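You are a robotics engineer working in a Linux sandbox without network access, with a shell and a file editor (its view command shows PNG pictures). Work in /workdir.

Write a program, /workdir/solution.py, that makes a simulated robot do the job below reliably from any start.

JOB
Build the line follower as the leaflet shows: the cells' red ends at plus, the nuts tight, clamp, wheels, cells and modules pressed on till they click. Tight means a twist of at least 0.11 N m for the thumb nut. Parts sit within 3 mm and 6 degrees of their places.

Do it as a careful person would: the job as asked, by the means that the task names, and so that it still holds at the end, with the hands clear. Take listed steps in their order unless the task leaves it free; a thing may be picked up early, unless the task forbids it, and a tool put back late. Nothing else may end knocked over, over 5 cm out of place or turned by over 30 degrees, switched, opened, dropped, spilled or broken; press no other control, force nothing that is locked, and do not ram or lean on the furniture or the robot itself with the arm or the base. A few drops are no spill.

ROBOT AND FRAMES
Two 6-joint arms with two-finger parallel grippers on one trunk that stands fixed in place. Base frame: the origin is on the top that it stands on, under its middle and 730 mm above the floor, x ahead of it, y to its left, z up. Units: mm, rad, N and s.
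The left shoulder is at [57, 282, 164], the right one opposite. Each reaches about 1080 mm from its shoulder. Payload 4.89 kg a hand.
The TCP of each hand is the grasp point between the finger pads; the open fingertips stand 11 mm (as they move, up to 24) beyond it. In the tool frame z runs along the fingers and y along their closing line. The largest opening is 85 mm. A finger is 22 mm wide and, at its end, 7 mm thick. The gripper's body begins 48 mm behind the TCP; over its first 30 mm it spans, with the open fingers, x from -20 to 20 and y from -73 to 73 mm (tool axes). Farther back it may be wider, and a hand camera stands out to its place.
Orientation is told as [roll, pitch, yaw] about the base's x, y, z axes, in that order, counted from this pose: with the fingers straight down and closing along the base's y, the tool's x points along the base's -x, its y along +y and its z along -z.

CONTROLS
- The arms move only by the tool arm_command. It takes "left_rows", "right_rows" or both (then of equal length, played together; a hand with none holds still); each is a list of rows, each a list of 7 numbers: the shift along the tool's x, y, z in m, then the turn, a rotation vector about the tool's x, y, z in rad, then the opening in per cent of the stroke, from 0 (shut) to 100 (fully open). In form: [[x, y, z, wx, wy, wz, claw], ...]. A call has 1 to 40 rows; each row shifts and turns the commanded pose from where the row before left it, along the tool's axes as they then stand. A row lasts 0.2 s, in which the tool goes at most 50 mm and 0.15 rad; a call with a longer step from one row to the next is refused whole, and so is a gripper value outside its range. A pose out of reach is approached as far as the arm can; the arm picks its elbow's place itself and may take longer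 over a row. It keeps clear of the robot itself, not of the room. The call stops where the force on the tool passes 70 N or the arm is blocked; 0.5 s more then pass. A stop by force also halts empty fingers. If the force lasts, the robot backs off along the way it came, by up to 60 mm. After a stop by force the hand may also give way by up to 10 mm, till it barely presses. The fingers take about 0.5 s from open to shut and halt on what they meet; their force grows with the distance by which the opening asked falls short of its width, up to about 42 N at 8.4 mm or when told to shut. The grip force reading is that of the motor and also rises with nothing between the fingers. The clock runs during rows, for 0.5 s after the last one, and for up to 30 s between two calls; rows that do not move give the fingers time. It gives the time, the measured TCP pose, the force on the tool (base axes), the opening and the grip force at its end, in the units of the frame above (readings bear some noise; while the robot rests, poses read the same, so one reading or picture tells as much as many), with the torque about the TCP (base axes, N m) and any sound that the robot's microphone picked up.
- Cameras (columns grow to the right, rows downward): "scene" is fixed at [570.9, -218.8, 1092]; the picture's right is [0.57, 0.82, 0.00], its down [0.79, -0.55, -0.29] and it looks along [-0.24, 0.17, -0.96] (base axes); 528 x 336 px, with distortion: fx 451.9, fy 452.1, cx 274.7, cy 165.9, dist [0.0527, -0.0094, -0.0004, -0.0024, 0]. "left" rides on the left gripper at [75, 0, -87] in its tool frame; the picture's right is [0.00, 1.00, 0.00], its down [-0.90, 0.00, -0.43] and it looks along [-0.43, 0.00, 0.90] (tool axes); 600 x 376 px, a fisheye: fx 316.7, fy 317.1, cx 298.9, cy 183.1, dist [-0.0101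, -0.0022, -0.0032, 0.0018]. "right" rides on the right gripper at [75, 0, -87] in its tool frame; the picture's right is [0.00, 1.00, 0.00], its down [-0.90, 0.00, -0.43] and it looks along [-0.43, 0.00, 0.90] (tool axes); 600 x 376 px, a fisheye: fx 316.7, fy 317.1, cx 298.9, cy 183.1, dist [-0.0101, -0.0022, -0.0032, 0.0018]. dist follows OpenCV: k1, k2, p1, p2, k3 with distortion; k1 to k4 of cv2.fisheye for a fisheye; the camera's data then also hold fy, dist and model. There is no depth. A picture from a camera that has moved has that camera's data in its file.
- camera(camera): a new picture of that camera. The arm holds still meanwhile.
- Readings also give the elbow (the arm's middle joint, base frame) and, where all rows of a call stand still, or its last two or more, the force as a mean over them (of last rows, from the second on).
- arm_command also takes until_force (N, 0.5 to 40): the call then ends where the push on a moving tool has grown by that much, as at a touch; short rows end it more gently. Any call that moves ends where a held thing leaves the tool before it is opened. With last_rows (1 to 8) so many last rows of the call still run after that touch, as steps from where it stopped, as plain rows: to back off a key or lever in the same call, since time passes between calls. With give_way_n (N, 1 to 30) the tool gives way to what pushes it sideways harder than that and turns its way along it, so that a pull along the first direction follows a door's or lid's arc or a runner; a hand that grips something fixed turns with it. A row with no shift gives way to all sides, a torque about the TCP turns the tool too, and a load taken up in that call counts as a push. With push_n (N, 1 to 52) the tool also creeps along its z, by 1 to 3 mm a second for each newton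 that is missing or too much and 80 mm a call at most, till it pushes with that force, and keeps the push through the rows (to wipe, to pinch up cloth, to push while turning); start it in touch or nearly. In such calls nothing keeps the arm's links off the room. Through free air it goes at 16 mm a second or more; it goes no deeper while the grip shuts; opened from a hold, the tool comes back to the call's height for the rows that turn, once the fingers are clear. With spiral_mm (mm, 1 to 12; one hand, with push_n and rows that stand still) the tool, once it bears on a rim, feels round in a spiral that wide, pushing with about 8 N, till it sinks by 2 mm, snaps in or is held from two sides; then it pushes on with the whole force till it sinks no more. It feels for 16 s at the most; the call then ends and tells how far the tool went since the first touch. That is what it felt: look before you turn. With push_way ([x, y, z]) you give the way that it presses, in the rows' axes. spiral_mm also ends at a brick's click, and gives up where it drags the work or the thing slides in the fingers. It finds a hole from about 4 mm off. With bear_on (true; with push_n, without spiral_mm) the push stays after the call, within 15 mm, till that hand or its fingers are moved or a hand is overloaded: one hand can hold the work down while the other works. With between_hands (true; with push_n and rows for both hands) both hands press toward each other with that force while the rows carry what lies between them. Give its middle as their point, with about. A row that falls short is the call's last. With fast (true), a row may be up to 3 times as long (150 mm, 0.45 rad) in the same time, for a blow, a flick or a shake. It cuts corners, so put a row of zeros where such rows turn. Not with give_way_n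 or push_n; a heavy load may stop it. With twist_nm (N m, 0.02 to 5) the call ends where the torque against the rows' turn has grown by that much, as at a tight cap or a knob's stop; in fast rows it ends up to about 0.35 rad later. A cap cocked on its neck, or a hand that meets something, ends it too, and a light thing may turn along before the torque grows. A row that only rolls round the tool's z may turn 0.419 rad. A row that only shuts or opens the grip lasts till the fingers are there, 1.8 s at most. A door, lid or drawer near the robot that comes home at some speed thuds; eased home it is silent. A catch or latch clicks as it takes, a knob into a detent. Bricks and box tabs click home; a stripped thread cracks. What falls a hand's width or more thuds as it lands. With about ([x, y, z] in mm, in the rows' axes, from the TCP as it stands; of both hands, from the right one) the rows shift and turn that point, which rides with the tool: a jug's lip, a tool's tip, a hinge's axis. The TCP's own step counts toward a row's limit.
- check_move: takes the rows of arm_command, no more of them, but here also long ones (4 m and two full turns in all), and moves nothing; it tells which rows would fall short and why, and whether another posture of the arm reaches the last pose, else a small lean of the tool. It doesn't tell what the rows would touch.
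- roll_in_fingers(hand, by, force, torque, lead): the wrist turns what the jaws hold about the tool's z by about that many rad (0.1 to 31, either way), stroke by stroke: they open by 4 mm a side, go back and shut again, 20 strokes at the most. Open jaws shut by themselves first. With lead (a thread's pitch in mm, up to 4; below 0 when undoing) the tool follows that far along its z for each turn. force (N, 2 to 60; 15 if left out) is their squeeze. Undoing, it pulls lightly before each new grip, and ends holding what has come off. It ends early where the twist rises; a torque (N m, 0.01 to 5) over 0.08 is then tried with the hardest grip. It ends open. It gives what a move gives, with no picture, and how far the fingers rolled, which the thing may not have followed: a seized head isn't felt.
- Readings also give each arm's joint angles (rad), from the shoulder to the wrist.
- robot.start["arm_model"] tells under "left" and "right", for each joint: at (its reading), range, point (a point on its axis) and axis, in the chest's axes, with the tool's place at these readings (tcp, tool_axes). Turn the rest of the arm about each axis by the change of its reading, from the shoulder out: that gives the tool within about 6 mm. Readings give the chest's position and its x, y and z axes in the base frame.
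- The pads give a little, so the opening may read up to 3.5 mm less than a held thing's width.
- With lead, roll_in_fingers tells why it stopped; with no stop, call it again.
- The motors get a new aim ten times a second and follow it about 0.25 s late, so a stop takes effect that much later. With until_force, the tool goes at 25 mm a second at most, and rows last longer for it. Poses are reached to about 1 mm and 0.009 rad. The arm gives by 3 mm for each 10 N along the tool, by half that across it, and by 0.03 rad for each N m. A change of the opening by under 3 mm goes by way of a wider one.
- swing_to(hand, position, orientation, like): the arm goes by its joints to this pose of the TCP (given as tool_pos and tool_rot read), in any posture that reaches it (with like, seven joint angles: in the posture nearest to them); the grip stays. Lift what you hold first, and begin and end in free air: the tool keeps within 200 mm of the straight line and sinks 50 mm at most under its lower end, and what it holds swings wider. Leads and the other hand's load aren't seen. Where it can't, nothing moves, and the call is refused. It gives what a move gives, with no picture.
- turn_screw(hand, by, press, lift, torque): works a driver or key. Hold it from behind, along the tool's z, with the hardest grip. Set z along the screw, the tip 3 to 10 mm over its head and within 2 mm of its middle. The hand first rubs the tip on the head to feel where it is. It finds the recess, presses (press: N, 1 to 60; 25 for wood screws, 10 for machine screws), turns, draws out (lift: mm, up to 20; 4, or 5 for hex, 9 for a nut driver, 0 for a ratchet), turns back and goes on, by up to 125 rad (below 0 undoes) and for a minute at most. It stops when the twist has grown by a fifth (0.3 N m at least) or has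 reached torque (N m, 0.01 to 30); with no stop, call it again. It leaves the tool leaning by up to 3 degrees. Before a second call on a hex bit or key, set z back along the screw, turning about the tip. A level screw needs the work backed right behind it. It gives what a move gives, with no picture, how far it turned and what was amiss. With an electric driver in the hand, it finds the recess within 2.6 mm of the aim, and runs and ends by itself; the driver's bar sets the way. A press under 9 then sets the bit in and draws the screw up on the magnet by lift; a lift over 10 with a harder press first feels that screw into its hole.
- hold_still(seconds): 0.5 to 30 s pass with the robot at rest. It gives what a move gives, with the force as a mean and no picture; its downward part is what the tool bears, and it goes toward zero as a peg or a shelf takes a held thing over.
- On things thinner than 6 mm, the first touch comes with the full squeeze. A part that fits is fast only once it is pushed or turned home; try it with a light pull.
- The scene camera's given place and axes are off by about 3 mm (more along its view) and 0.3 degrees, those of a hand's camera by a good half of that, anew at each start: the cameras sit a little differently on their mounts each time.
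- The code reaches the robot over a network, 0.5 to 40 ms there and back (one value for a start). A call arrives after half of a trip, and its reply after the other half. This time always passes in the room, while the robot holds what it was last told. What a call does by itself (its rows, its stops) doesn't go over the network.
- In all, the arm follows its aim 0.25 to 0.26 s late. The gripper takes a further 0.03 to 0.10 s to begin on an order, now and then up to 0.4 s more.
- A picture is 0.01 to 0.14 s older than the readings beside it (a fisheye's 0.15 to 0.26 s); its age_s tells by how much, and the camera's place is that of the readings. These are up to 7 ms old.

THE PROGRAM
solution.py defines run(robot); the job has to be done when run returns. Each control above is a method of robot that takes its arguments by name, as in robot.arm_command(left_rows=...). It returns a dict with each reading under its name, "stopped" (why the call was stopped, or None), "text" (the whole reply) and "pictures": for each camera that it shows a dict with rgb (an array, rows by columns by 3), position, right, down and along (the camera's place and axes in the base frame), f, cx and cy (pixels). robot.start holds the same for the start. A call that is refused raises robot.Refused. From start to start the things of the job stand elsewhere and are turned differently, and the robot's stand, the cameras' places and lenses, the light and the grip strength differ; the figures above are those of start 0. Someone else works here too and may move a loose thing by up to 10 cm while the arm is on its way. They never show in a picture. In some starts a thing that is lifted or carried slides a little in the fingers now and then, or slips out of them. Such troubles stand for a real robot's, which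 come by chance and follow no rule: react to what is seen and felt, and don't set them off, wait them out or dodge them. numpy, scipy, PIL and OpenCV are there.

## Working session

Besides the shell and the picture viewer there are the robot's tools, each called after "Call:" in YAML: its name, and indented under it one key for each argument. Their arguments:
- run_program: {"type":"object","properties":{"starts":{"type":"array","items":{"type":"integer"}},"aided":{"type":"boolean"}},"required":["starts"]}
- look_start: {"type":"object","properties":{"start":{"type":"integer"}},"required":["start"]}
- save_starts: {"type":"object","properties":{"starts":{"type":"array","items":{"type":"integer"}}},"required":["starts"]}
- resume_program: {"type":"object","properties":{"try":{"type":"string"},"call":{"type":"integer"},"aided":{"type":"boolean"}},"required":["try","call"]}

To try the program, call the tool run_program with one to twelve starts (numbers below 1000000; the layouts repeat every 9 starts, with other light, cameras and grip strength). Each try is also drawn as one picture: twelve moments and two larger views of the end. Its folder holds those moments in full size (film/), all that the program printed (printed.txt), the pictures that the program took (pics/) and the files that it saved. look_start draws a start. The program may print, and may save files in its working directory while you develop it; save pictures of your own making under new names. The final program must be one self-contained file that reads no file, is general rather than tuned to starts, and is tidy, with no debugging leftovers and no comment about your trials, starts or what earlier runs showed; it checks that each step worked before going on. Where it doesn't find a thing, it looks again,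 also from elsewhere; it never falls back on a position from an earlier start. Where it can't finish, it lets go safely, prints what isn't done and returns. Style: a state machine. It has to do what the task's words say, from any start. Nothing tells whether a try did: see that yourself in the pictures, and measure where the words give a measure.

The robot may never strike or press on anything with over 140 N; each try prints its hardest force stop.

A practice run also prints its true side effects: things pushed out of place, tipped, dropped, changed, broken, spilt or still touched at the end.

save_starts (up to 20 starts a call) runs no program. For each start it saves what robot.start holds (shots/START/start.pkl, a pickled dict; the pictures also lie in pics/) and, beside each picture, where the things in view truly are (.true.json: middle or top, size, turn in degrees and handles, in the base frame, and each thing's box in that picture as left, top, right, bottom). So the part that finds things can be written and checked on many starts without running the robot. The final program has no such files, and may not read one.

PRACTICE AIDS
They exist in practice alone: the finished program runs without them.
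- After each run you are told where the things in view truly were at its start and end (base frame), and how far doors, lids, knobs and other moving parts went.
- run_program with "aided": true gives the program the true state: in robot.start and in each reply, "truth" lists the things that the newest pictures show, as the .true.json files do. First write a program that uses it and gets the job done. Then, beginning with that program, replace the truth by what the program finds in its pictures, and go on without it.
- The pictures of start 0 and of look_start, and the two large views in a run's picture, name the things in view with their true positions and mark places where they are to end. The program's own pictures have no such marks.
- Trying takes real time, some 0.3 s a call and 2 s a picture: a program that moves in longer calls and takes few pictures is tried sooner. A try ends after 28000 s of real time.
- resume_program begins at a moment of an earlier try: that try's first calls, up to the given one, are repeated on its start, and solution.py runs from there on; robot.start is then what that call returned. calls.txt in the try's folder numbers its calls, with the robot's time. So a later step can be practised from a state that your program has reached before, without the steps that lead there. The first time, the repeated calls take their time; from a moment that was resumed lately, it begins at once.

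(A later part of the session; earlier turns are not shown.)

View /workdir/v/ends.png

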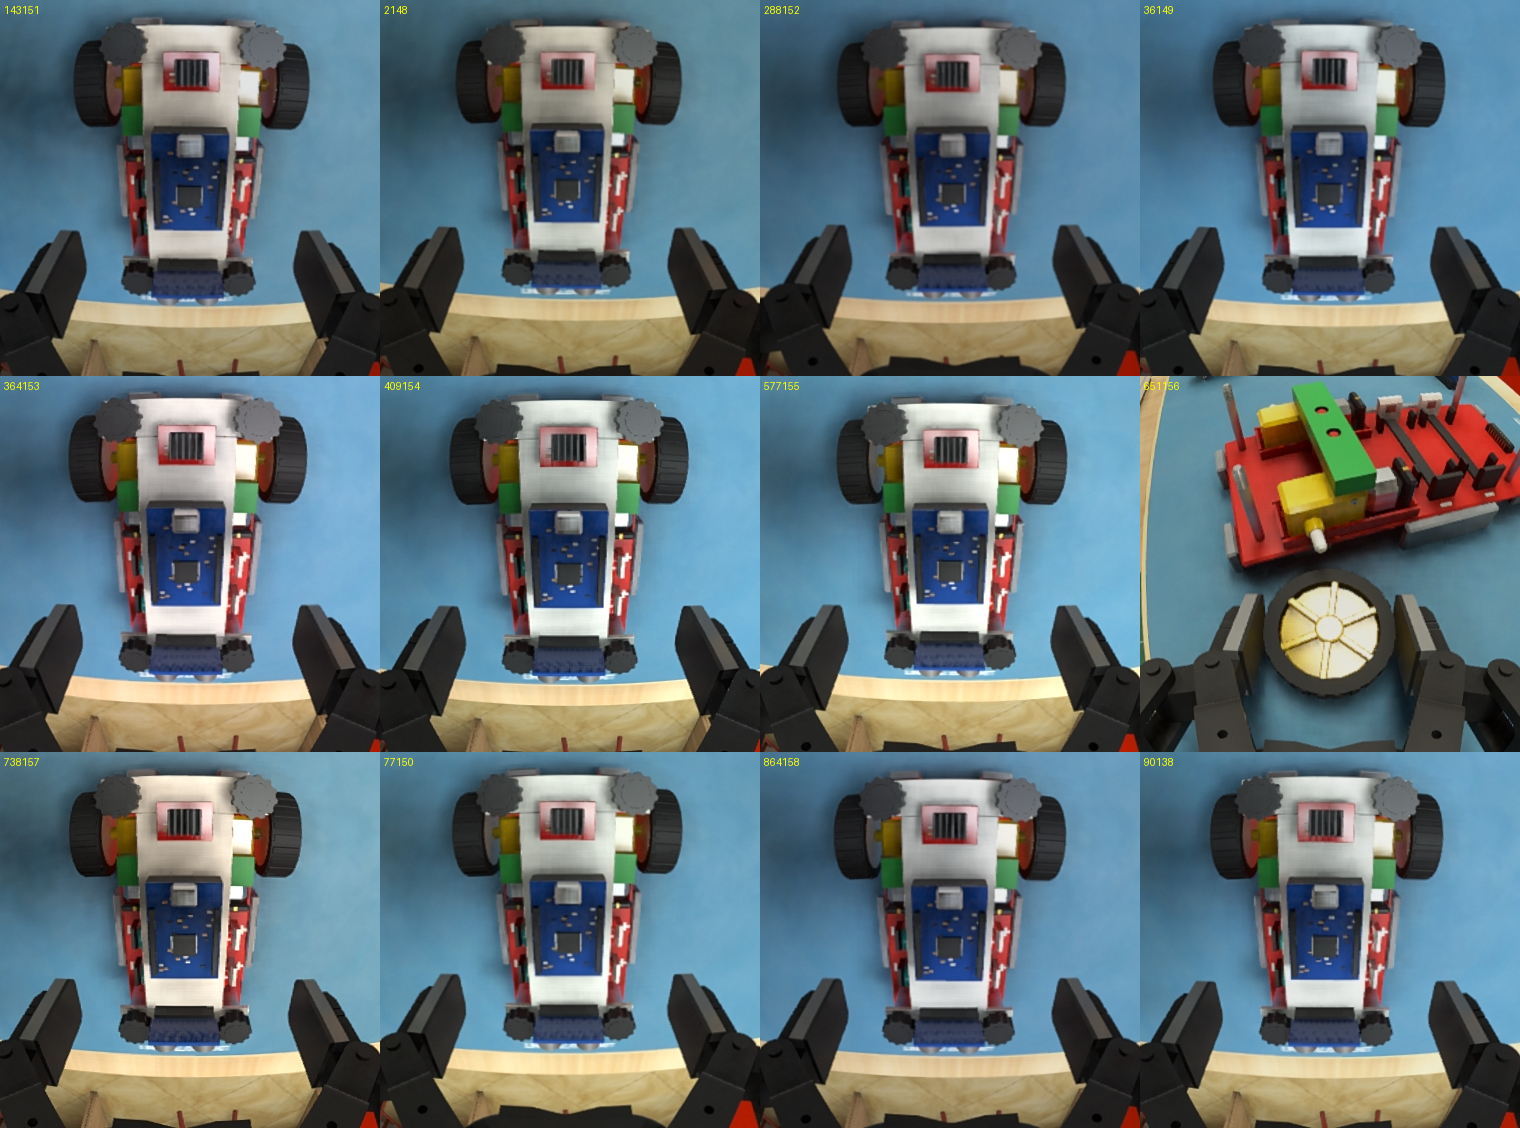

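View /workdir/runs/047_start651156/film.png

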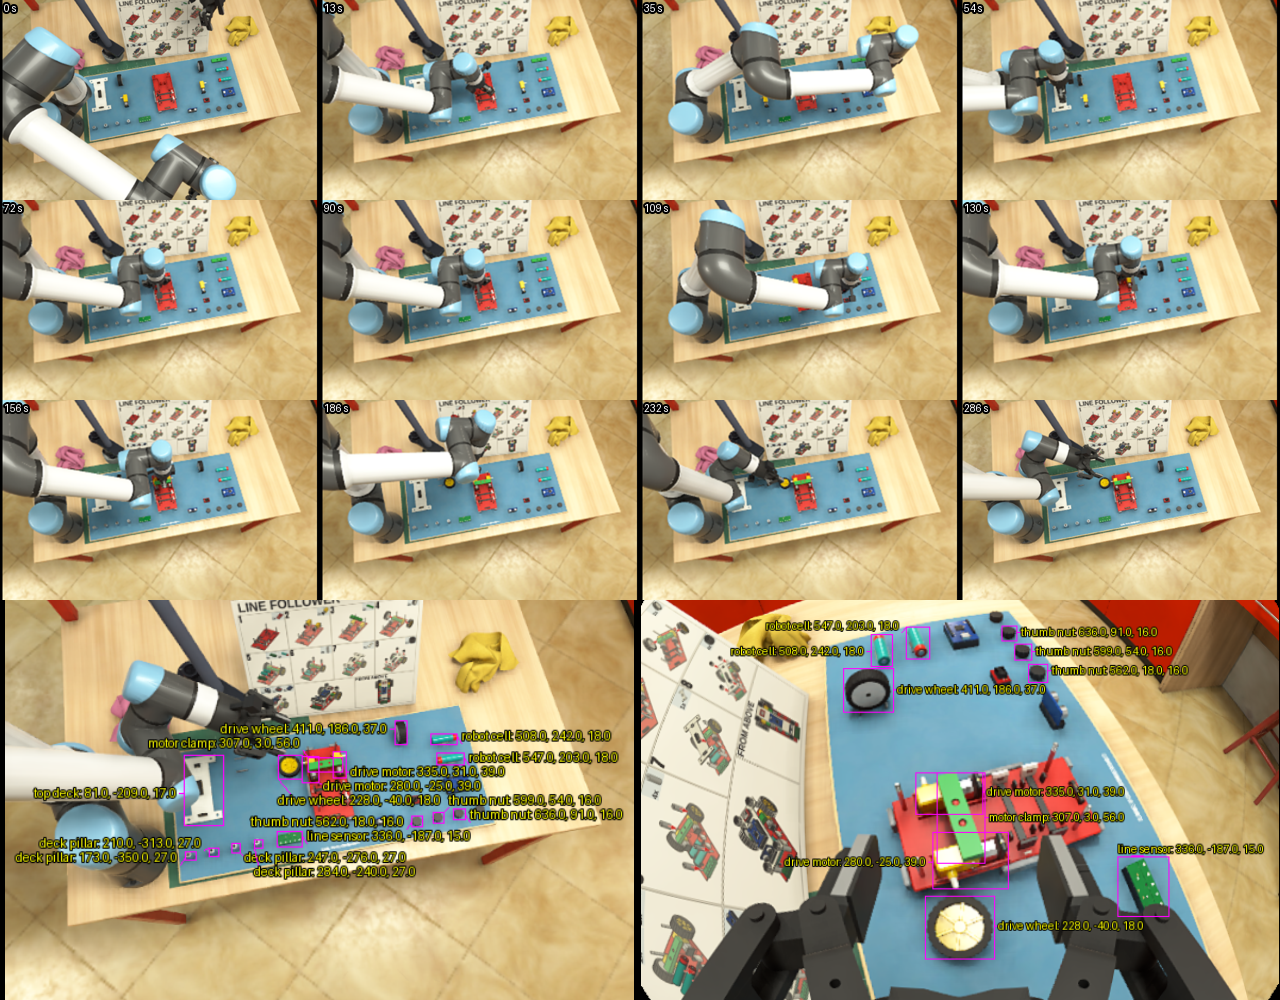

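```bash
cd /workdir; cat src/c_arm.py src/g_plan.py
```

```text
# ------------------------------------------------------------------------------------------------
# The arm
# ------------------------------------------------------------------------------------------------

DOWN = np.diag([-1.0, 1.0, -1.0])
STROKE = 85.0
JOINTS = [0, 1, 3, 4, 5, 6]


class Trouble(Exception):
    """A step did not work out."""


def upright(yaw, lean=np.zeros(3)):
    """The tool's axes: fingers down, turned by yaw, then leant by a level rotation vector."""
    return spin(lean) @ spin(Z * yaw) @ DOWN


def yaw_and_lean(R):
    lean = unit(np.cross(-Z, R[:, 2])) * np.radians(angle_between(-Z, R[:, 2]))
    level = spin(-lean) @ R @ DOWN
    return np.arctan2(level[1, 0], level[0, 0]), lean


def wrap(angle):
    return (angle + np.pi) % (2 * np.pi) - np.pi


class Chain:
    """The kinematics of one arm."""

    def __init__(self, start, side):
        model, chest = start["arm_model"][side], pose(start["chest position"], np.array(start["chest axes"]).T)
        self.at, self.range = np.array(model["at"])[JOINTS], np.array(model["range"])[JOINTS]
        self.point = apply(chest, model["point"])[JOINTS]
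        self.axis = unit(np.array(model["axis"])[JOINTS] @ chest[:3, :3].T)
        self.tool = chest @ pose(model["tcp"], Rotation.from_matrix(np.array(model["tool_axes"]).T).as_matrix())

    def forward(self, q):
        """The tool's pose, and a point and the axis of each joint."""
        T, points, axes = np.eye(4), [], []
        for point, axis, angle in zip(self.point, self.axis, q - self.at):
            points.append(apply(T, point)), axes.append(T[:3, :3] @ axis)
            R = spin(axis * angle)
            T = T @ pose(point - R @ point, R)
        return T @ self.tool, np.array(points), np.array(axes)

    def solve(self, target, q):
        """The joint angles near q that give this pose, or None."""
        weight = np.repeat([1 / 300, 1], 3)
        for _ in range(40):
            T, points, axes = self.forward(q)
            error = gap(T, target) * weight
            if np.linalg.norm(error) < 1e-3:
                q = np.r_[q[:5], wrap(q[5])]
                return q if ((q > self.range[:, 0] + 0.06) & (q < self.range[:, 1] - 0.06)).all() else None
            J = np.c_[np.cross(axes, T[:3, 3] - points), axes].T * weight[:, None]
            step = np.linalg.solve(J.T @ J + 1e-4 * np.eye(6), J.T @ error)
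            q = q + step / max(1, np.abs(step).max() / 0.5)
        return None


class Arm:
    def __init__(self, robot, side):
        self.robot, self.side, self.reply = robot, side, dict(robot.start)
        self.chain = Chain(robot.start, side)
        self.aim, self.opening, self.clicks, self.pops = self.pose, min(self.width, STROKE), 0, 0

    def call(self, control, **arguments):
        self.reply.update({"stopped": None, **getattr(self.robot, control)(**arguments)})
        sounds = " ".join(re.findall("^heard.*", self.reply["text"], re.MULTILINE))
        self.clicks += "snap" in sounds or "click" in sounds
        self.pops += "pop" in sounds
        return self.reply

    def reading(self, name):
        return np.array(self.reply[f"{self.side}_{name}"], float)

    @property
    def pose(self):
        return pose(self.reading("tool_pos"), Rotation.from_euler("xyz", self.reading("tool_rot")).as_matrix() @ DOWN)

    @property
    def joints(self):
        return self.reading("joint angles")[JOINTS]

    @property
    def width(self):
        return float(self.reading("gripper_width"))

    @property
    def force(self):
        return self.reading("force")

    def row(self, A, B):
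        step = inverse(A) @ B
        claw = float(np.clip(100 * self.opening / STROKE, 0, 100))
        return [*(step[:3, 3] / 1000).tolist(), *spin_vector(step[:3, :3]).tolist(), claw]

    def line(self, A, B, step=45.0):
        """Poses from A to B, a row apart."""
        whole = gap(A, B)
        n = int(np.ceil(max(np.linalg.norm(whole[:3]) / step, np.linalg.norm(whole[3:]) / 0.14, 1)))
        return [nudged(A, whole * (i + 1) / n) for i in range(n)]

    def move(self, *way, opening=None, step=45.0, rest=1, **options):
        """Goes through these poses and rests for some rows; tells whether the call ran to its end."""
        self.opening = self.opening if opening is None else opening
        poses = [self.aim]
        for target in way:
            poses += self.line(poses[-1], target, step)
        poses += [poses[-1]] * rest
        rows = [self.row(A, B) for A, B in zip(poses, poses[1:])]
        for i in range(0, len(rows), 40):
            if self.call("arm_command", **{f"{self.side}_rows": rows[i:i + 40]}, **options)["stopped"]:
                break
        miss = gap(self.pose, poses[-1])
        arrived = not self.reply["stopped"] and np.linalg.norm(miss[:3]) < 7 and np.linalg.norm(miss[3:]) < 0.06
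        at_ease = rest > 1 and np.linalg.norm(self.force) < 3
        self.aim = self.pose if at_ease or not arrived or "push_n" in options else poses[-1]
        return arrived

    def roll(self, angle, **options):
        """Turns the tool about its own axis; tells whether the call ran to its end."""
        n = int(abs(angle) / 0.41) + 1
        rows = [self.row(np.eye(4), pose(R=spin(Z * angle / n)))] * n + [self.row(np.eye(4), np.eye(4))]
        self.call("arm_command", **{f"{self.side}_rows": rows}, **options)
        self.aim = self.pose
        return not self.reply["stopped"]

    def settle(self, target, tolerance=0.3, tries=4):
        """Corrects the aim until the measured pose is the target."""
        for _ in range(tries):
            miss = gap(self.pose, target)
            if np.linalg.norm(miss[:3] * [1, 1, 0.5]) < tolerance and np.linalg.norm(miss[3:]) < tolerance / 60:
                break
            self.move(nudged(self.aim, miss * 0.8), rest=2)

    def posture(self, T):
        """The joint angles for this pose with the elbow up, or None."""
        ends = (self.chain.tool, T)
        wrists = [P[:3, 3] - 242 * P[:3, 2] - self.chain.point[0] for P in ends]
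        swing = wrap(np.diff([np.arctan2(wrist[1], wrist[0]) for wrist in wrists])[0])
        yaw = np.diff([yaw_and_lean(P[:3, :3])[0] for P in ends])[0]
        q = self.chain.solve(T, self.chain.at + [swing, 0, 0, 0, 0, wrap(swing - yaw)])
        return q if q is not None and 0.35 < q[2] < 2.75 and 0.5 < q[4] < 2.6 and abs(q[5]) < 2.9 else None

    def sweep(self, A, qa, B):
        """Poses from A to B that turn the hand the way round which its last joint allows."""
        qb = self.posture(B)
        if qb is None:
            raise Trouble("a pose is out of reach")
        (yaw_a, lean_a), (yaw_b, lean_b) = yaw_and_lean(A[:3, :3]), yaw_and_lean(B[:3, :3])
        by_joints = (qb[0] - qa[0]) - (qb[5] - qa[5])
        swing = by_joints + wrap(yaw_b - yaw_a - by_joints)
        n = int(max(abs(swing) / 0.55, np.linalg.norm(lean_b - lean_a) / 0.55, 0)) + 1
        return [pose(A[:3, 3] + s * (B - A)[:3, 3], upright(yaw_a + s * swing, lean_a + s * (lean_b - lean_a)))
                for s in (np.arange(n) + 1) / n]

    def reaches(self, *way):
        poses = [self.aim, *way]
        rows = [self.row(A, B) for A, B in zip(poses, poses[1:])]
        return "every row is in reach" in self.robot.check_move(**{f"{self.side}_rows": rows})["text"]

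    def can_go(self, first, *more):
        return self.reaches(*self.sweep(self.aim, self.joints, first), *more)

    def can_work(self, *way):
        return all(self.posture(T) is not None for T in way)


# ------------------------------------------------------------------------------------------------
# Planning: poses of the hand that are in reach and keep clear of things
# ------------------------------------------------------------------------------------------------

HOVER, SAG = 55.0, 7.0


class Bench:
    """What is known to stand on the table. Nests are where the parts lay at first."""

    def __init__(self, place):
        self.tray, self.chassis = Thing(TRAY, place), Thing(CHASSIS, place)
        self.fitted, self.loose, self.nests = {}, [], []

    @property
    def assembly(self):
        return [self.chassis, *self.fitted.values()]

    @property
    def ground(self):
        return self.tray.place[2] + FLOOR

    def wanted(self, kind):
        return sum(seat.kind is kind and seat not in self.fitted for seat in SEATS)

    def next_seat(self, kind=None):
        return next((seat for seat in SEATS if seat not in self.fitted and kind in (None, seat.kind)), None)

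    def astray(self, thing):
        return all(np.linalg.norm(nest.place - thing.place) > 10 for nest in self.nests)

    def missing(self):
        return [kind for kind in KINDS if sum(thing.kind is kind for thing in self.loose) < self.wanted(kind)]

    def vacant(self, kind, R, random):
        """A pose on the tray for a part that is turned like this: near the chassis, with room, and off the chocks."""
        chocks = [nest for nest in self.nests if nest.kind in (WHEEL, CELL)]
        low, high = self.bounds(self.assembly + self.loose + chocks)[:, :, :2]
        own = self.bounds([Thing(kind, pose(self.tray.place, R))])[:, :, :2]
        spots = combinations(range(-330, 331, 10), range(-140, 121, 10))
        near, far = spots + own[0].min(0), spots + own[1].max(0)
        room = np.linalg.norm(np.maximum(np.maximum(low - far[:, None], near[:, None] - high), 0), axis=2).min(1)
        edge = (TRAY.shape.half[0, :2] - np.maximum(-near, far)).min(1)
        merit = np.minimum(np.minimum(room, 40), 2 * edge) - 0.03 * np.linalg.norm(spots, axis=1) + random.uniform(0, 4, len(spots))
        return grounded(kind, pose(apply(self.tray.pose, [*spots[merit.argmax()], 0]), R), self.ground)

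    def things(self, *but):
        return [thing for thing in (self.tray, *self.assembly, *self.loose) if thing not in but]

    def under_leaflet(self, points):
        """How much higher the points would have to be to keep clear of the leaflet behind the tray."""
        local = apply(inverse(self.tray.pose), points)
        return ((local[:, 1] - 175) / 0.45 - local[:, 2] + 1e3 * np.minimum(local[:, 1] - 160, 0)).max()

    def bounds(self, things):
        """The lower and upper corners of boxes round all solids, in the tray's frame."""
        corners = []
        for thing in things:
            T, shape = inverse(self.tray.pose) @ thing.pose, thing.kind.shape
            centre, half = apply(T, shape.centre), shape.half @ np.abs(T[:3, :3]).T
            corners.append(np.stack([centre - half, centre + half]))
        return np.concatenate(corners, 1)


def lean(T):
    return np.degrees(np.arccos(np.clip(-T[..., 2, 2], -1, 1)))


def backed(tool, distance):
    return tool @ shift(z=-distance)


@functools.lru_cache(maxsize=None)
def holds(kind, scant):
    """The ways to hold a part: the grip, the tool's pose in the part's frame, and a cost.

    To tip a part over, the hand comes at a slant and may hold it near a corner of the pads. Scant holds, by the
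    edges of the pads, serve only to lift a part out of a narrow place."""
    found, tipping = [], combinations(combinations((0, 90, 180, 270), (35, 45, 55)).sum(1), [0], (-7, -3.5, 3.5, 7))
    by_edges = combinations(range(0, 360, 10), (0, -1.5), (-9, -6, -3, 3, 6, 9))
    for grip, side in itertools.product(kind.grips, BOTH if kind.round_axis is None else [1]):
        plain = combinations(range(0, 360, 10), {0, grip.spare / 2, grip.spare}, [0])
        for pitch, extra, aside in by_edges if scant else [*plain, *tipping]:
            y = side * grip.axis
            z = spin(y * np.radians(pitch)) @ np.roll(grip.axis, 1)
            place = grip.point + z * (grip.depth + extra - fingertip(grip.width)) + aside * np.cross(y, z)
            found.append((grip, pose(place, np.c_[np.cross(y, z), y, z]), grip.cost - extra + abs(aside)))
    return found


@dataclass
class Plan:
    """How to take a part, and where it is to go: to a seat, into which it may have fallen, or else onto the tray."""
    thing: Thing
    origin: np.ndarray
    grip: Grip
    hold: np.ndarray
    opening: float
    goal: np.ndarray
    release: float
    seat: Seat = None
    fallen_in: bool = False


class Planner:
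    """Taken things are still on the bench, but will be in the hand when it comes to placing."""

    def __init__(self, arm, bench, camera, setbacks, taken=()):
        self.arm, self.bench, self.camera, self.taken, self.placings = arm, bench, camera, taken, {}
        self.random, self.variety = np.random.default_rng(setbacks), 4 * setbacks

    def strain(self, T):
        """A cost for leaning the tool, for bringing the wrist close to the shoulder and for winding it up.

        After setbacks some chance is added, so that other ways get tried."""
        wrist = T[..., :3, 3] - 242 * T[..., :3, 2] - self.arm.chain.point[0]
        radius = np.hypot(wrist[..., 0], wrist[..., 1])
        winding = wrap(np.arctan2(-T[..., 1, 0], -T[..., 0, 0]) - np.arctan2(wrist[..., 1], wrist[..., 0]))
        cost = lean(T) ** 2 / 60 + 0.15 * np.maximum(300 - radius, 0) + 0.4 * winding ** 2
        cost += self.random.uniform(0, self.variety, cost.shape)
        return np.where((radius > 255) & (lean(T) < 57), cost, np.inf)

    def free(self, tool, width, things):
        points, room = hand_points(round(width, 1))
        points = apply(tool, points)
        near = sorted(things, key=lambda thing: np.linalg.norm(thing.place - tool[:3, 3]))
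        return self.bench.under_leaflet(points) < 0 < (points[:, 2] - room).min() and not any(
            thing.kind.shape.touches(apply(inverse(thing.pose), points), room)
            for thing in near if np.linalg.norm(thing.place - tool[:3, 3]) < thing.kind.shape.reach + 160)

    def viewpoint(self, target, distance, wish):
        """The pose, turned as nearly as wished, that has the target in the middle of the picture."""
        leans = [np.zeros(3)] + [spin(Z * k * np.pi / 4) @ X * a for k in range(8) for a in (0.2, 0.4, 0.6)]
        yaw, wished_lean = yaw_and_lean(wish)
        sight = self.camera[:3, 3] + distance * self.camera[:3, 2]
        turns = [wish] + [upright(yaw + k * np.pi / 6, lean) for k in range(12) for lean in leans + [wished_lean]]
        poses = np.array([pose(target - R @ sight, R) for R in turns])
        cost = 0.3 * self.strain(poses) + 30 * np.linalg.norm(poses[:, :3, :3] - wish, axis=(1, 2))
        for i in np.argsort(cost)[:np.isfinite(cost).sum()]:
            T = poses[i]
            if self.rise(T, STROKE, None) <= 0 and self.arm.posture(T) is not None and self.arm.can_go(T):
                return T
        raise Trouble("no place to look from")

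    def rise(self, tool, width, load):
        """How much higher the hand and its load would have to be to pass over everything."""
        bench, pieces = self.bench, hand_pieces(round(width))
        points = apply(tool, hand_points(round(width))[0])
        local, starts = apply(inverse(bench.tray.pose), points), np.cumsum([0] + [len(p) for p, _ in pieces[:-1]])
        own = np.stack([np.minimum.reduceat(local, starts), np.maximum.reduceat(local, starts)])
        if load:
            own = np.concatenate([own, bench.bounds([Thing(load.kind, moved(tool @ load.pose, -SAG * Z))])], 1)
        low, high = bench.bounds(bench.things())
        over = ((own[0, :, None, :2] < high[:, :2] + 14) & (own[1, :, None, :2] > low[:, :2] - 14)).all(2)
        rises = (high[:, 2] - own[0, :, None, 2])[over]
        return max(rises.max(initial=FLOOR - own[0, :, 2].min()) + 11, bench.under_leaflet(points))

    def above(self, tool):
        """The pose, raised as far as the open hand needs to keep clear."""
        return moved(tool, Z * max(self.rise(tool, STROKE, None), 0))

    def route(self, goal, width, load=None):
        """Poses from where the hand is to the goal that pass low over everything."""
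        arm, way = self.arm, [self.arm.aim]
        for corner in arm.sweep(arm.aim, arm.joints, goal):
            way += arm.line(way[-1], corner, 25)
        heights = np.array([T[2, 3] + max(self.rise(T, width, load), 0) for T in way])
        heights = np.max([heights, np.r_[heights[1:], 0], np.r_[0, heights[:-1]]], 0)
        heights = np.minimum(np.maximum.accumulate(heights), np.maximum.accumulate(heights[::-1])[::-1])
        return [moved(T, Z * (height - T[2, 3])) for T, height in zip(way, heights)] + [goal]

    def opening(self, tool, grip, thing, others, margins):
        """The first of the openings at which the hand can come to this part and leave it, or None."""
        if not self.free(tool, grip.width, others):
            return None
        for margin in margins:
            width = min(grip.width + margin, STROKE)
            if all(self.free(backed(tool, d), width, others + [thing]) for d in (0, 12, 30)):
                return width
        return None

    def plan(self, things, goals, way=-Z, scant=False):
        """The easiest way to bring one of these parts to one of the goals, or None."""
        kind, options = things[0].kind, []
        sources = [(thing, thing.pose @ turned) for thing in things for turned in likenesses(kind)]
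        origins, goals = (np.array(a) for a in ([T for _, T in sources], [T @ S for T in goals for S in likenesses(kind)]))
        for grip, hold, cost in holds(kind, scant):
            pick_cost, place_cost = self.strain(origins @ hold), self.strain(goals @ hold)
            options.append((cost + pick_cost.min() + place_cost.min(), grip, hold, pick_cost, place_cost))
        best, least = None, np.inf
        for bound, grip, hold, pick_cost, place_cost in sorted(options, key=lambda option: option[0]):
            if bound > least - 2:
                break
            place = self.cheapest(place_cost, lambda i: self.placing(Thing(kind, goals[i]), grip, hold, way))
            pick = place and self.cheapest(pick_cost, lambda i: self.picking(sources[i][0], grip, origins[i] @ hold))
            if pick:
                cost = bound - pick_cost.min() - place_cost.min() + pick[0] + place[0]
                if cost < least:
                    thing, origin = sources[pick[1]]
                    least, best = cost, Plan(thing, origin, grip, hold, pick[2], goals[place[1]], place[2])
        return best

    def to_seat(self, things, seat):
        """A move straight to the seat, or None. A nut finds its stud only from a hand that is nearly upright."""
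        goal, way = self.bench.chassis.pose @ seat.pose, self.bench.chassis.pose[:3, :3] @ seat.way
        plan = self.plan(things, [goal], way)
        if plan and seat.kind is NUT and lean(plan.goal @ plan.hold) > 32:
            return None
        if plan:
            step = offset(seat.kind, plan.origin, goal)
            left, askew = step[:3] @ way, np.linalg.norm(step[3:])
            plan.seat, plan.fallen_in = seat, left < seat.engage and np.linalg.norm(step[:3] - left * way) < 2.5 and askew < 0.12
            plan.goal = moved(plan.origin, left * way) if plan.fallen_in else plan.goal
        return plan

    def aside(self, things, seat):
        """A move to a place and side on the tray from which the part gets to its seat in the fewest moves."""
        kind = seat.kind
        stations = [Thing(kind, self.bench.vacant(kind, (turn(Z, heading) @ rest)[:3, :3], self.random))
                    for rest in rests(kind) for heading in np.arange(0, 360, 90) + self.random.uniform(0, 90)]
        nearer, useful = [station for station in stations if self.to_seat([station], seat)], []
        while nearer:
            goals, stations = [station.pose for station in nearer], [station for station in stations if station not in nearer]
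            plan, useful = self.plan(things, goals), useful + goals
            if plan:
                return plan
            nearer = [station for station in stations if self.plan([station], goals)]
        return self.plan(things, useful, scant=True) if useful else None

    def make_way(self, thing):
        """A move that sets aside a loose part which hems this one in, or None."""
        def distance(other):
            return cdist(*(apply(t.pose, t.kind.shape.skin) for t in (thing, other))).min()

        near = [other for other in self.bench.loose if other is not thing and distance(other) < 25]
        plans = (self.aside([other], self.bench.next_seat(other.kind)) for other in sorted(near, key=distance))
        return next(filter(None, plans), None)

    @staticmethod
    def cheapest(costs, check):
        """The cost, index and opening of the cheapest choice that passes the check; narrow openings cost more."""
        for i in np.argsort(costs)[:min(np.isfinite(costs).sum(), 24)]:
            opening, penalty = check(i)
            if opening:
                return costs[i] + penalty, i, opening
        return None

    def picking(self, thing, grip, tool):
        opening = self.opening(tool, grip, thing, self.bench.things(thing), (18, 11, 6, 4))
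        if opening and self.arm.can_work(backed(tool, HOVER), tool, moved(tool, 40 * Z)):
            return opening, 0.5 * (min(grip.width + 18, STROKE) - opening)
        return None, 0

    def placing(self, thing, grip, hold, way):
        tool, key = thing.pose @ hold, thing.pose.tobytes() + hold.tobytes()
        if key not in self.placings:
            opening = self.opening(tool, grip, thing, self.bench.things(*self.taken), (5, 3.6))
            self.placings[key] = opening and self.arm.can_work(moved(tool, 60 * Z - 15 * way), tool, backed(tool, HOVER)) and opening
        return self.placings[key], 0
```

```bash
cd /workdir; sed -n 1,260p src/h_job.py
```

```text
# ------------------------------------------------------------------------------------------------
# The job: each state does one thing, checks it, and returns the next state.
# ------------------------------------------------------------------------------------------------

SEATED = (3, 3, 0.005, 0.002, 0.002, 2)
NUT_TWIST, NUT_LEAD, NUT_STROKE, NUT_TRAVEL = 0.22, 0.7, 5.4, 4.1
STRADDLE = 59.0
MOST_SETBACKS, MOST_PLANS, MOST_MISSES, MOST_MENDS = 8, 25, 4, 4


def note(*a):
    pass


class Build:
    def __init__(self, robot):
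        self.robot, self.arm = robot, Arm(robot, "right")
        self.mounting = inverse(self.arm.pose) @ View(robot.start["pictures"]["right"]).pose
        self.bench = self.planner = self.plan = self.held = self.imprint = self.goal = self.last_seen = None
        self.calibrated, self.excused = False, None
        self.setbacks = self.plans = self.misses = self.mends = 0

    def run(self):
        state = self.make_room
        while state:
            try:
                state = state()
            except (Trouble, self.robot.Refused, ValueError, IndexError) as trouble:
                print(f"{state.__name__}: {trouble}")
                self.setbacks += 1
                state = self.recover if self.setbacks <= MOST_SETBACKS + 2 * bool(self.held) else self.give_up

    # Moving and looking

    def travel(self, goal, opening=None):
        """Goes low over everything to the goal; the fingers change their opening once they are clear."""
        arm = self.arm
        way = self.planner.route(goal, max(arm.width, opening or 0), self.held)
        if opening and abs(opening - arm.opening) > 1 and way[0][2, 3] > arm.aim[2, 3] + 3:
            arm.move(way.pop(0))
        arrived = arm.move(*way, opening=opening, rest=3)
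        self.check_grip()
        if not arrived:
            raise Trouble("the arm did not get there")

    def feel_way(self, goal):
        """Goes slowly to the goal, and stops at a touch; tells whether it got there."""
        arm = self.arm
        if any(arm.move(goal, step=5, until_force=6) for _ in range(2)) or np.linalg.norm(gap(arm.pose, goal)[:3]) <= 3:
            return True
        self.check_grip()
        return False

    def check_grip(self):
        if self.held and self.arm.width < 0.5 * self.plan.grip.width:
            self.held, self.last_seen = None, self.arm.pose[:3, 3]
            raise Trouble(f"the {self.plan.thing.kind.name} slipped out")

    def look(self):
        data = self.arm.call("camera", camera="right")["pictures"]["right"]
        return Sight(data, self.arm.pose, self.arm.width, self.mounting, self.bench.things())

    def look_at(self, target, distance, wish=None):
        wish = upright(yaw_and_lean(self.arm.pose[:3, :3])[0]) if wish is None else wish
        self.travel(self.planner.viewpoint(target, distance, wish), STROKE)
        return self.look()

    def look_round(self, target, yaw, views):
        """Pictures of the target from several headings, pitches and distances."""
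        return [self.look_at(target, distance, upright(yaw + np.radians(heading)) @ spin(Y * np.radians(pitch)))
                for heading, pitch, distance in views]

    def look_out(self, bearing):
        """A picture from high up, for when the kit is not known yet."""
        arm = self.arm
        raised = moved(arm.aim, Z * max(300 - arm.aim[2, 3], 0))
        goal = pose(arm.chain.point[0] * [1, 1, 0] + spin(Z * bearing) @ (440, 0, 380), upright(bearing))
        arm.move(raised, *arm.sweep(raised, arm.joints, goal), rest=3)
        return View(arm.call("camera", camera="right")["pictures"]["right"])

    def take_stock(self, sight, fallen=False):
        """Forgets the loose parts that are not where they were, and adds those that are new in the picture."""
        bench = self.bench
        for thing in list(bench.loose):
            if sight.sees(sight.project(thing.place), 12):
                before = thing.pose
                if thing.stray:
                    refine([thing], [sight], bench.things(thing), (1, 1, 0.1, 0.2, 0.2, 2), searches=(2.5, 1.5))
                else:
                    refine_at_rest(thing, sight, bench.things(thing), bench.ground, (6, 3, 1.5))
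                rating = rate(thing, sight, bench.things(thing))
                if not rating.good or rating.seen < 0.8:
                    thing.pose = before
                if rating.absent and rating.seen > 0.7:
                    note("forgot", thing, rating)
                    bench.loose.remove(thing)
        kinds = [kind for kind in KINDS if bench.wanted(kind)]
        for thing in Search(sight, bench.things(), bench.ground).parts(kinds, fallen):
            bench.loose = [known for known in bench.loose if np.linalg.norm((known.place - thing.place)[:2]) > 12] + [thing]
            note("found", thing)

    def measure_chassis(self, sight, others):
        """Follows the chassis within the play of its stand; tells whether it is still there."""
        bench = self.bench
        others = [bench.tray, *bench.loose, *others]
        before = bench.chassis.pose  # dev
        refine(bench.assembly, [sight], others, SEATED, searches=(5, 2.5, 1.5))
        rating = rate(bench.chassis, sight, others + bench.assembly[1:])
        note("chassis", gap(before, bench.chassis.pose), rating)
        return rating.seen < 0.45 or rating.edges > 0.17

    def measure_held(self, sight):
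        """Follows the part between the fingers; tells whether it has slid by more than a little."""
        held = self.held
        poses = held.pose, self.imprint.compare(sight, may_tilt=held.kind not in (PILLAR, NUT))
        note("in hand", gap(*poses))
        if np.linalg.norm(gap(*poses) * [1, 1, 1, 30, 30, 30]) <= 2:
            held.pose = poses[1]
            return False
        unmoved, slid = (rate(Thing(held.kind, sight.tool @ T), sight, self.bench.things()) for T in poses)
        note("  slid", unmoved, slid)
        if slid.gain < 0.95 * unmoved.gain:
            return False
        held.pose = poses[1]
        self.imprint = Imprint(sight, held, self.plan.grip.point)
        return True

    # The states

    def make_room(self):
        """Folds the left wrist up, so that the right hand has the whole tray."""
        left = Arm(self.robot, "left")
        start = left.joints
        folded = np.minimum(start + [0, 0, 0, 0.45, 1.3, 0], left.chain.range[:, 1] - 0.08)
        to_tool = left.aim @ inverse(left.chain.forward(start)[0])
        left.move(*[to_tool @ left.chain.forward(q)[0] for q in np.linspace(start, folded, 11)[1:]])
        return self.find_kit

    def find_kit(self):
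        """Finds the chassis from afar, and then from above which way round it lies."""
        views = [self.look_out((-0.6, 0.7, 0, 1.3)[self.setbacks % 4])] if self.setbacks else []
        views.append(View(self.arm.call("camera", camera="scene")["pictures"]["scene"]))
        for guess in itertools.chain(*map(red_plates, views)):
            self.bench = Bench(guess @ turn(Z, 180 * (apply(inverse(guess), self.arm.aim[:3, 3])[1] > 0)))
            self.planner = Planner(self.arm, self.bench, self.mounting, self.setbacks)
            sight = self.look_at(guess[:3, 3], 290)
            rated = []
            for place, heading in itertools.product([guess] + red_plates(sight)[:1], (0, 180)):
                chassis = Thing(CHASSIS, place @ turn(Z, heading))
                refine([chassis], [sight], [], (20, 20, 5, 0.002, 0.002, 10), searches=(12, 8, 5, 3, 1.5))
                rated.append((rate(chassis, sight, [Thing(TRAY, chassis.pose)]), chassis))
            rating, chassis = max(rated, key=lambda pair: pair[0].gain * pair[0].edges)
            if rating.good:
                self.bench.tray.pose = self.bench.chassis.pose = chassis.pose
                return self.calibrate
        raise Trouble("the kit was not found")

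    def calibrate(self):
        """Measures the chassis from all sides, and with it how the camera sits on the hand."""
        bench = self.bench
        sights = self.look_round(bench.chassis.place, yaw_and_lean(self.arm.pose[:3, :3])[0], (
            (-90, 22, 170), (-90, -15, 230), (0, -20, 170), (0, 22, 230), (90, 22, 170), (90, -15, 230)))
        self.mounting = refine([bench.chassis], sights, [bench.tray], (10, 10, 10, 0.002, 0.002, 5),
                               searches=(6, 4, 2.5, 1.5), mounting=self.mounting)
        bench.tray.pose = bench.chassis.pose
        if np.median([rate(bench.chassis, sight, [bench.tray]).edges for sight in sights]) < 0.5:
            raise Trouble("the chassis could not be measured")
        self.calibrated, self.setbacks, self.last_seen = True, 0, bench.chassis.place
        return self.survey

    def survey(self):
        """Looks along the tray until all parts are found; after a setback, for fallen ones too."""
        bench = self.bench
        along = bench.tray.pose[:3, 0] * np.sign(bench.tray.pose[:3, 0] @ (bench.tray.place - self.arm.chain.point[0]))
        wish = upright(np.arctan2(along[1], along[0]) + 0.5 * (self.setbacks % 3 - 1) * (self.setbacks > 0))
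        sights = []
        for distance in np.linspace(370, -270, 7) - 25 * (self.setbacks % 3):
            sights.append(self.look_at(bench.tray.place + along * distance + Z * FLOOR, 220, wish))
            self.take_stock(sights[-1], self.setbacks > 0)
            if not bench.missing():
                break
        bench.nests = bench.nests or [Thing(thing.kind, thing.pose) for thing in bench.loose]
        missing = bench.missing()
        if missing and (self.setbacks < 2 or bench.next_seat().kind in missing):
            leads = Hunt(missing[0], sights, bench.things(), bench.ground).seeds(bench.tray.pose, 470, 200)
            self.last_seen = (leads[0], leads[0], bench.chassis.place, *leads[1:])[self.setbacks % 5]
            raise Trouble(f"not every {missing[0].name} was found")
        self.excused = missing
        return self.choose

    def search(self):
        """Looks from four sides for a part that got lost, or that may lie any way."""
        bench, place = self.bench, self.last_seen
        bearing = place - self.arm.chain.point[0]
        sights = self.look_round(place * [1, 1, 0] + 50 * Z, np.arctan2(bearing[1], bearing[0]) + 0.2 * (self.setbacks % 4 - 1),
                                 ((0, 22, 230), (-100, -8, 230), (0, -12, 230), (100, -8, 230)))
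        hunt = Hunt(bench.missing()[0], sights, bench.things(), bench.ground)
        thing = hunt.find(place, bench.chassis.pose @ bench.next_seat().pose)
        note("found", thing)
        if thing:
            if abs(lowest(thing.kind, thing.pose) - bench.ground) < 2.5:
                thing.pose = grounded(thing.kind, thing.pose, bench.ground)
            self.last_seen = thing.place
            bench.loose.append(thing)
        return self.choose

    def choose(self):
        """Plans the leaflet's next step; a part that has fallen is taken before its fellows."""
        bench, seat = self.bench, self.bench.next_seat()
        self.plans += 1
        if self.setbacks > MOST_SETBACKS or self.plans > MOST_PLANS:
            return self.give_up
        if bench.missing() and (bench.missing() != self.excused or seat.kind in self.excused):
            return self.survey
        if self.arm.pops and self.mends < MOST_MENDS and self.over_clamp() is not None:
            return self.mend
        if seat is None:
            return self.finish
        things = [thing for thing in bench.loose if thing.kind is seat.kind]
        surplus = len(things) > bench.wanted(seat.kind)
        astray = [thing for thing in things if thing.stray or bench.astray(thing) and not surplus][-1:]
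        things = astray or things
        self.planner = planner = Planner(self.arm, bench, self.mounting, self.setbacks, astray)
        self.plan = planner.to_seat(things, seat) or planner.aside(things, seat) or planner.make_way(things[-1])
        if not self.plan:
            raise Trouble(f"there is no way to take the {seat.name}")
        self.plan.thing.pose, self.misses = self.plan.origin, 0
        self.goal = inverse(self.bench.chassis.pose) @ self.plan.goal
        return self.approach

    def approach(self):
        """Looks at the part from just above it, and from the side if glare hides it."""
        bench, plan, thing = self.bench, self.plan, self.plan.thing
        hover, count, self.last_seen = backed(thing.pose @ plan.hold, HOVER), len(bench.loose), thing.place
        for aside in (0, 45, -45):
            self.travel(self.planner.above(hover @ shift(y=aside)), STROKE)
            sight = self.look()
            self.take_stock(sight, self.setbacks > 0)
            if thing not in bench.loose or np.linalg.norm(thing.place - plan.origin[:3, 3]) > 6:
                return self.choose
            rating = rate(thing, sight, bench.things(thing))
            note("hover", thing, rating)
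            if rating.good or thing.stray:
                return self.grasp if len(bench.loose) == count else self.choose
        bench.loose.remove(thing)
        raise Trouble(f"the {thing.kind.name} could not be made out")

    def grasp(self):
        arm, plan, thing = self.arm, self.plan, self.plan.thing
        pick = thing.pose @ plan.hold
        arm.move(backed(pick, HOVER), backed(pick, 30), opening=plan.opening, rest=2)
        if not self.feel_way(pick):
            raise Trouble(f"the fingers met something at the {thing.kind.name}")
        arm.settle(pick, 0.8, 2)
        arm.move(opening=0, rest=2)
        note("shut", arm.width, gap(pick, arm.pose))
        if not -3.5 < arm.width - plan.grip.width < 2.5:
            arm.move(opening=plan.opening)
```

```bash
cd /workdir; sed -n 260,500p src/h_job.py; tail -70 runs/047_start651156/calls.txt | cut -c1-220
```

```text
            arm.move(opening=plan.opening)
            raise Trouble(f"the {thing.kind.name} is not between the fingers")
        nominal = inverse(plan.hold)
        self.held = Thing(thing.kind, nudged(nominal, gap(nominal, inverse(arm.pose) @ thing.pose) * [1, 0, 1, 0, 1, 0]))
        self.imprint = Imprint(self.look(), self.held, plan.grip.point)
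        self.bench.loose.remove(thing)
        if plan.fallen_in:
            return self.insert
        arm.move(moved(arm.aim, 14 * Z), step=10)
        self.check_grip()
        return self.carry

    def way_in(self):
        """The tool's pose with the part at its goal, the way there, and how far ahead of it the part engages."""
        chassis, seat = self.bench.chassis.pose, self.plan.seat
        way, engage = (chassis[:3, :3] @ seat.way, seat.engage) if seat else (-Z, 2)
        return chassis @ self.goal @ inverse(self.held.pose), way, engage

    def carry(self):
        """Brings the part near its place, with room for it to have slid, and measures it and the chassis in one picture."""
        arm, held, plan = self.arm, self.held, self.plan
        home, way, engage = self.way_in()
        short = moved(home, (SAG + 8) * Z - way * engage - way * [22, 22, 0])
        if np.linalg.norm(np.cross(gap(arm.aim, short)[:3], way)) > 8:
            self.travel(short)
        else:
            arm.move(short, step=10, rest=3)
        sight = self.look()
        self.check_grip()
        slid = self.measure_held(sight)
        if plan.seat and not self.measure_chassis(sight, [Thing(held.kind, arm.pose @ held.pose)]):
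            print("carry: the chassis has left its stand")
            return self.give_up
        if slid:
            part = Thing(held.kind, self.bench.chassis.pose @ self.goal)
            if not self.planner.placing(part, plan.grip, inverse(held.pose), way)[0]:
                if plan.seat:
                    raise Trouble(f"the {held.kind.name} has slid too far in the fingers")
                askew = pose(part.place, (home @ held.pose)[:3, :3])
                self.goal = inverse(self.bench.chassis.pose) @ grounded(held.kind, askew, lowest(held.kind, part.pose))
        return self.insert

    def insert(self):
        """Feels the part into its place and presses it home."""
        arm, plan, seat = self.arm, self.plan, self.plan.seat
        home, way, engage = self.way_in()
        push, probes = (seat.push, seat.probes) if seat else (0, ())
        clicks, insist = arm.clicks, self.misses > 0 and not probes
        if probes:
            home = moved(home, probes[self.misses])

        def left():
            return gap(arm.pose, home)[:3] @ way

        def is_home(slack=2):
            return arm.clicks > clicks or left() < slack and not push

        def press(force, **options):
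            for _ in range(4):
                before = left()
                rows = 3 + int(max(before - 3, 0) / 2)
                arm.move(rest=rows, push_n=force, push_way=(arm.pose[:3, :3].T @ way).tolist(), **options)
                note("  press", force, *options, left(), gap(home, arm.pose), arm.force, arm.clicks - clicks)
                bears = not push and left() < 1 and -arm.force @ way > 2
                if arm.clicks > clicks or options or bears or before - left() < 1 or left() < -5:
                    break

        if not plan.fallen_in:
            ready = moved(home, -way * (engage + 3.5))
            if self.feel_way(ready):
                arm.settle(ready)
            elif seat:
                raise Trouble(f"the {self.held.kind.name} met something short of its place")
        arm.move(moved(arm.aim, way * (left() + 0.5)), step=2, until_force=5)
        note("  touch", left(), gap(home, arm.pose), arm.force, arm.clicks - clicks)
        if arm.clicks == clicks:
            self.check_grip()
        press(10 if push else 5)
        if seat and not is_home(seat.slack) and left() > engage - 2.5 and insist:
            press(max(push, 8), spiral_mm=3)
        if seat and not is_home() and (left() < engage - 4 or insist):
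            press(push or 12)
        if arm.clicks == clicks:
            self.check_grip()
        if is_home(seat.slack if seat else 20) or plan.fallen_in and left() < 2.5:
            return self.tighten if seat and seat.kind is NUT else self.release
        arm.move(moved(arm.aim, -way * max(engage + 6 - left(), 3)), step=5, rest=2)
        self.misses, plan.fallen_in = self.misses + 1, False
        if self.misses == (len(probes) or MOST_MISSES):
            raise Trouble(f"the {self.held.kind.name} does not go into its place")
        return self.carry

    def centre_on_nut(self, height):
        """Sets the open hand upright over the stud."""
        arm, stud = self.arm, (self.bench.chassis.pose @ self.goal)[:3, 3]
        centred = pose(np.r_[stud[:2], height], upright(yaw_and_lean(arm.pose[:3, :3])[0]))
        arm.settle(centred, 0.6)

    def tighten(self):
        """Spins the nut most of the way down in long strokes, then rolls it in the fingers till it stands the twist."""
        arm, grip, rolled = self.arm, NUT.grips[0], 0
        seated = (self.bench.chassis.pose @ self.goal)[2, 3]
        height = np.clip((arm.pose @ self.held.pose)[2, 3], seated, seated + NUT_TRAVEL)
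        height += grip.point[2] - grip.depth - grip.spare + fingertip(grip.width)
        self.held, self.last_seen = None, arm.pose[:3, 3]
        for _ in range(6):
            arm.move(opening=grip.width + 8)
            self.centre_on_nut(height)
            arm.roll(-NUT_STROKE / 2 - arm.joints[5])
            self.centre_on_nut(height)
            arm.move(opening=grip.width - 3)
            if arm.width < grip.width - 2:
                raise Trouble("the nut is not on its stud")
            height -= NUT_LEAD * NUT_STROKE / (2 * np.pi)
            if not arm.roll(NUT_STROKE, twist_nm=NUT_TWIST / 2):
                note("  stroke", arm.width, arm.force, arm.reading("torque") * 100, arm.reply["stopped"])
                break
        arm.move(opening=grip.width + 8)
        arm.roll(-arm.joints[5])
        while rolled < 50 and "hold nothing" not in (arm.reply["stopped"] or ""):
            self.centre_on_nut(height)
            reply = arm.call("roll_in_fingers", hand="right", by=31, force=15, torque=NUT_TWIST, lead=NUT_LEAD)
            arm.aim, arm.opening, rolled = arm.pose, arm.width, rolled + max(reply["fingers rolled"], 3)
            note("  rolled", rolled, reply["stopped"])
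            height = arm.pose[2, 3]
            if "torque asked for" in (reply["stopped"] or ""):
                return self.release
        raise Trouble("the nut did not come tight")

    def release(self):
        arm, self.held, self.last_seen = self.arm, None, self.arm.pose[:3, 3]
        arm.move(opening=max(self.plan.release, arm.opening))
        arm.move(backed(arm.aim, 30), step=15, rest=2)
        return self.inspect

    def inspect(self):
        """Looks whether the part stays where it was put, and from the side if glare leaves a doubt."""
        bench, plan, seat = self.bench, self.plan, self.plan.seat
        thing, hover = Thing(plan.thing.kind, bench.chassis.pose @ self.goal), backed(self.arm.aim, 30)
        for aside in (0, 45):
            bench.loose.append(thing)
            self.travel(self.planner.above(hover @ shift(y=aside)), STROKE)
            if not seat:
                bench.loose.remove(thing)
                return self.search
            sight = self.look()
            self.measure_chassis(sight, [])
            bench.loose.remove(thing)
            thing.pose = bench.chassis.pose @ seat.pose
            refine([thing], [sight], bench.things(), (3, 3, 0.3, 1, 1, 5))
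            rating, off = rate(thing, sight, bench.things()), gap(bench.chassis.pose @ seat.pose, thing.pose)
            note("inspect", off, rating)
            doubtful = rating.absent or rating.edges < 0.42 and not seat.push
            if rating.absent or plan.fallen_in or not doubtful:
                break
        if not plan.fallen_in and (doubtful or np.linalg.norm(off[:3]) > 3 or np.linalg.norm(off[3:]) > 0.1):
            raise Trouble(f"the {seat.name} is not in its place")
        bench.fitted[seat], self.setbacks, self.plans = Thing(seat.kind, bench.chassis.pose @ seat.pose), 0, 0
        return self.choose

    def over_clamp(self):
        """The pose with a fingertip on each end of the fitted clamp, either side of the deck; None if they cannot get there."""
        tools = [thing.pose @ pose(Z * (CLAMP.shape.half[0, 2] + fingertip(STRADDLE)), upright(k * np.pi / 2))
                 for thing in self.bench.assembly if thing.kind is CLAMP for k in BOTH]
        return next((tool for tool in tools if self.arm.can_work(tool, backed(tool, HOVER))
                     and all(self.planner.free(backed(tool, d), STRADDLE, self.bench.things()) for d in (2, 12, 30))), None)

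    def mend(self):
        """After a pop, presses the clamp home again: a knock on a wheel or a shaft levers it out of its catch."""
        arm, self.mends, self.last_seen = self.arm, self.mends + 1, self.bench.chassis.place
        print("mend: a catch has let go with a pop")
        tool = inverse(self.bench.chassis.pose) @ self.over_clamp()
        self.travel(self.planner.above(backed(self.bench.chassis.pose @ tool, 30)), STRADDLE)
        self.measure_chassis(self.look(), [])
        tool, clicks = self.bench.chassis.pose @ tool, arm.clicks
        arm.settle(backed(tool, 30), 0.8, 2)
        if not self.feel_way(backed(tool, 3)):
            raise Trouble("the fingers met something over the clamp")
        for _ in range(3):
            if arm.clicks == clicks:
                arm.move(rest=4, push_n=20)
        note("  mend", gap(tool, arm.pose), arm.force, arm.clicks - clicks)
        arm.pops -= arm.clicks > clicks
        arm.move(backed(tool, 30), step=15, rest=2)
        return self.choose

    def put_back(self):
        """Sets the part down where it came from or, failing that, on a vacant place."""
        bench, plan = self.bench, self.plan
        at_origin = plan.seat and not plan.thing.stray
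        goal = plan.origin if at_origin else bench.vacant(self.held.kind, plan.origin[:3, :3], self.planner.random)
        plan.seat, plan.release, plan.fallen_in, self.misses = None, plan.opening, False, 0
        self.goal = inverse(bench.chassis.pose) @ goal
        return self.carry

    def recover(self):
        """Gets the hand free and clear, so that the step can be planned anew."""
        arm, bench = self.arm, self.bench
        if not self.calibrated:
            return self.find_kit
        if self.held:
            return self.put_back
        if arm.width < STROKE - 5:
            arm.move(opening=max(arm.width, 10) + 4)
            arm.move(backed(arm.aim, 30), moved(backed(arm.aim, 30), 30 * Z), step=15, rest=2)
        self.planner = Planner(arm, bench, self.mounting, self.setbacks)
        sight = self.look_at(self.last_seen, 220)
        bench.loose = [thing for thing in bench.loose if not thing.stray]
        if not bench.missing():
            self.take_stock(sight, True)
        return self.search if bench.missing() else self.choose

    def give_up(self):
        """Sets down what the hand holds, and draws back."""
        arm = self.arm
        with contextlib.suppress(self.robot.Refused):
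            if self.held:
                arm.move(moved(arm.aim, -Z * (arm.aim[2, 3] - 20)), step=5, until_force=4)
            arm.move(opening=min(arm.width + 8, STROKE))
            arm.move(moved(arm.aim, Z * max(200 - arm.aim[2, 3], 0)), step=20)
        return self.report

    def finish(self):
        """Draws the hand clear."""
        self.arm.move(moved(self.arm.aim, 100 * Z))
        return self.report

    def report(self):
        undone = [seat.name for seat in SEATS if not self.bench or seat not in self.bench.fitted]
        undone += ["a part that has popped out of its catch"] * (self.arm.pops > 0)
        print("Not done: " + ", ".join(undone) if undone else "The line follower is built.")
        return None


def run(robot):
    Build(robot).run()
122 161.0 s arm_command
123 162.7 s arm_command
124 162.8 s camera
125 166.6 s arm_command
126 166.6 s camera
127 168.3 s arm_command
128 170.5 s arm_command
129 171.6 s arm_command
130 172.8 s arm_command
131 174.1 s arm_command
132 174.2 s camera
133 175.4 s arm_command
134 177.4 s arm_command
135 178.4 s arm_command
136 180.3 s arm_command
137 180.4 s check_move
138 181.3 s arm_command
139 183.3 s arm_command
140 183.3 s camera
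141 183.4 s check_move
142 185.8 s arm_command
143 185.8 s camera
144 185.9 s check_move
145 190.7 s arm_command
146 190.8 s camera
147 190.9 s check_move
148 195.6 s arm_command
149 195.7 s camera
150 195.8 s check_move
151 200.6 s arm_command
152 200.6 s camera
153 218.8 s arm_command
154 218.8 s camera
155 220.4 s arm_command
156 222.5 s arm_command
157 223.7 s arm_command
158 224.8 s arm_command
159 226.2 s arm_command
160 226.2 s camera
161 227.5 s arm_command
162 232.3 s arm_command
163 233.2 s arm_command
164 235.0 s arm_command
165 235.0 s check_move
166 236.0 s arm_command
167 238.6 s arm_command
168 238.6 s camera
169 238.7 s check_move
170 241.5 s arm_command
171 241.5 s camera
172 241.7 s check_move
173 246.4 s arm_command
174 246.5 s camera
175 246.6 s check_move
176 251.4 s arm_command
177 251.4 s camera
178 251.5 s check_move
179 256.3 s arm_command
180 256.3 s camera
181 272.1 s arm_command
182 272.2 s camera
183 274.1 s arm_command
184 276.2 s arm_command
185 277.4 s arm_command
186 279.0 s arm_command
187 279.1 s camera
188 280.4 s arm_command
189 282.1 s arm_command
190 283.0 s arm_command
191 285.6 s arm_command
```

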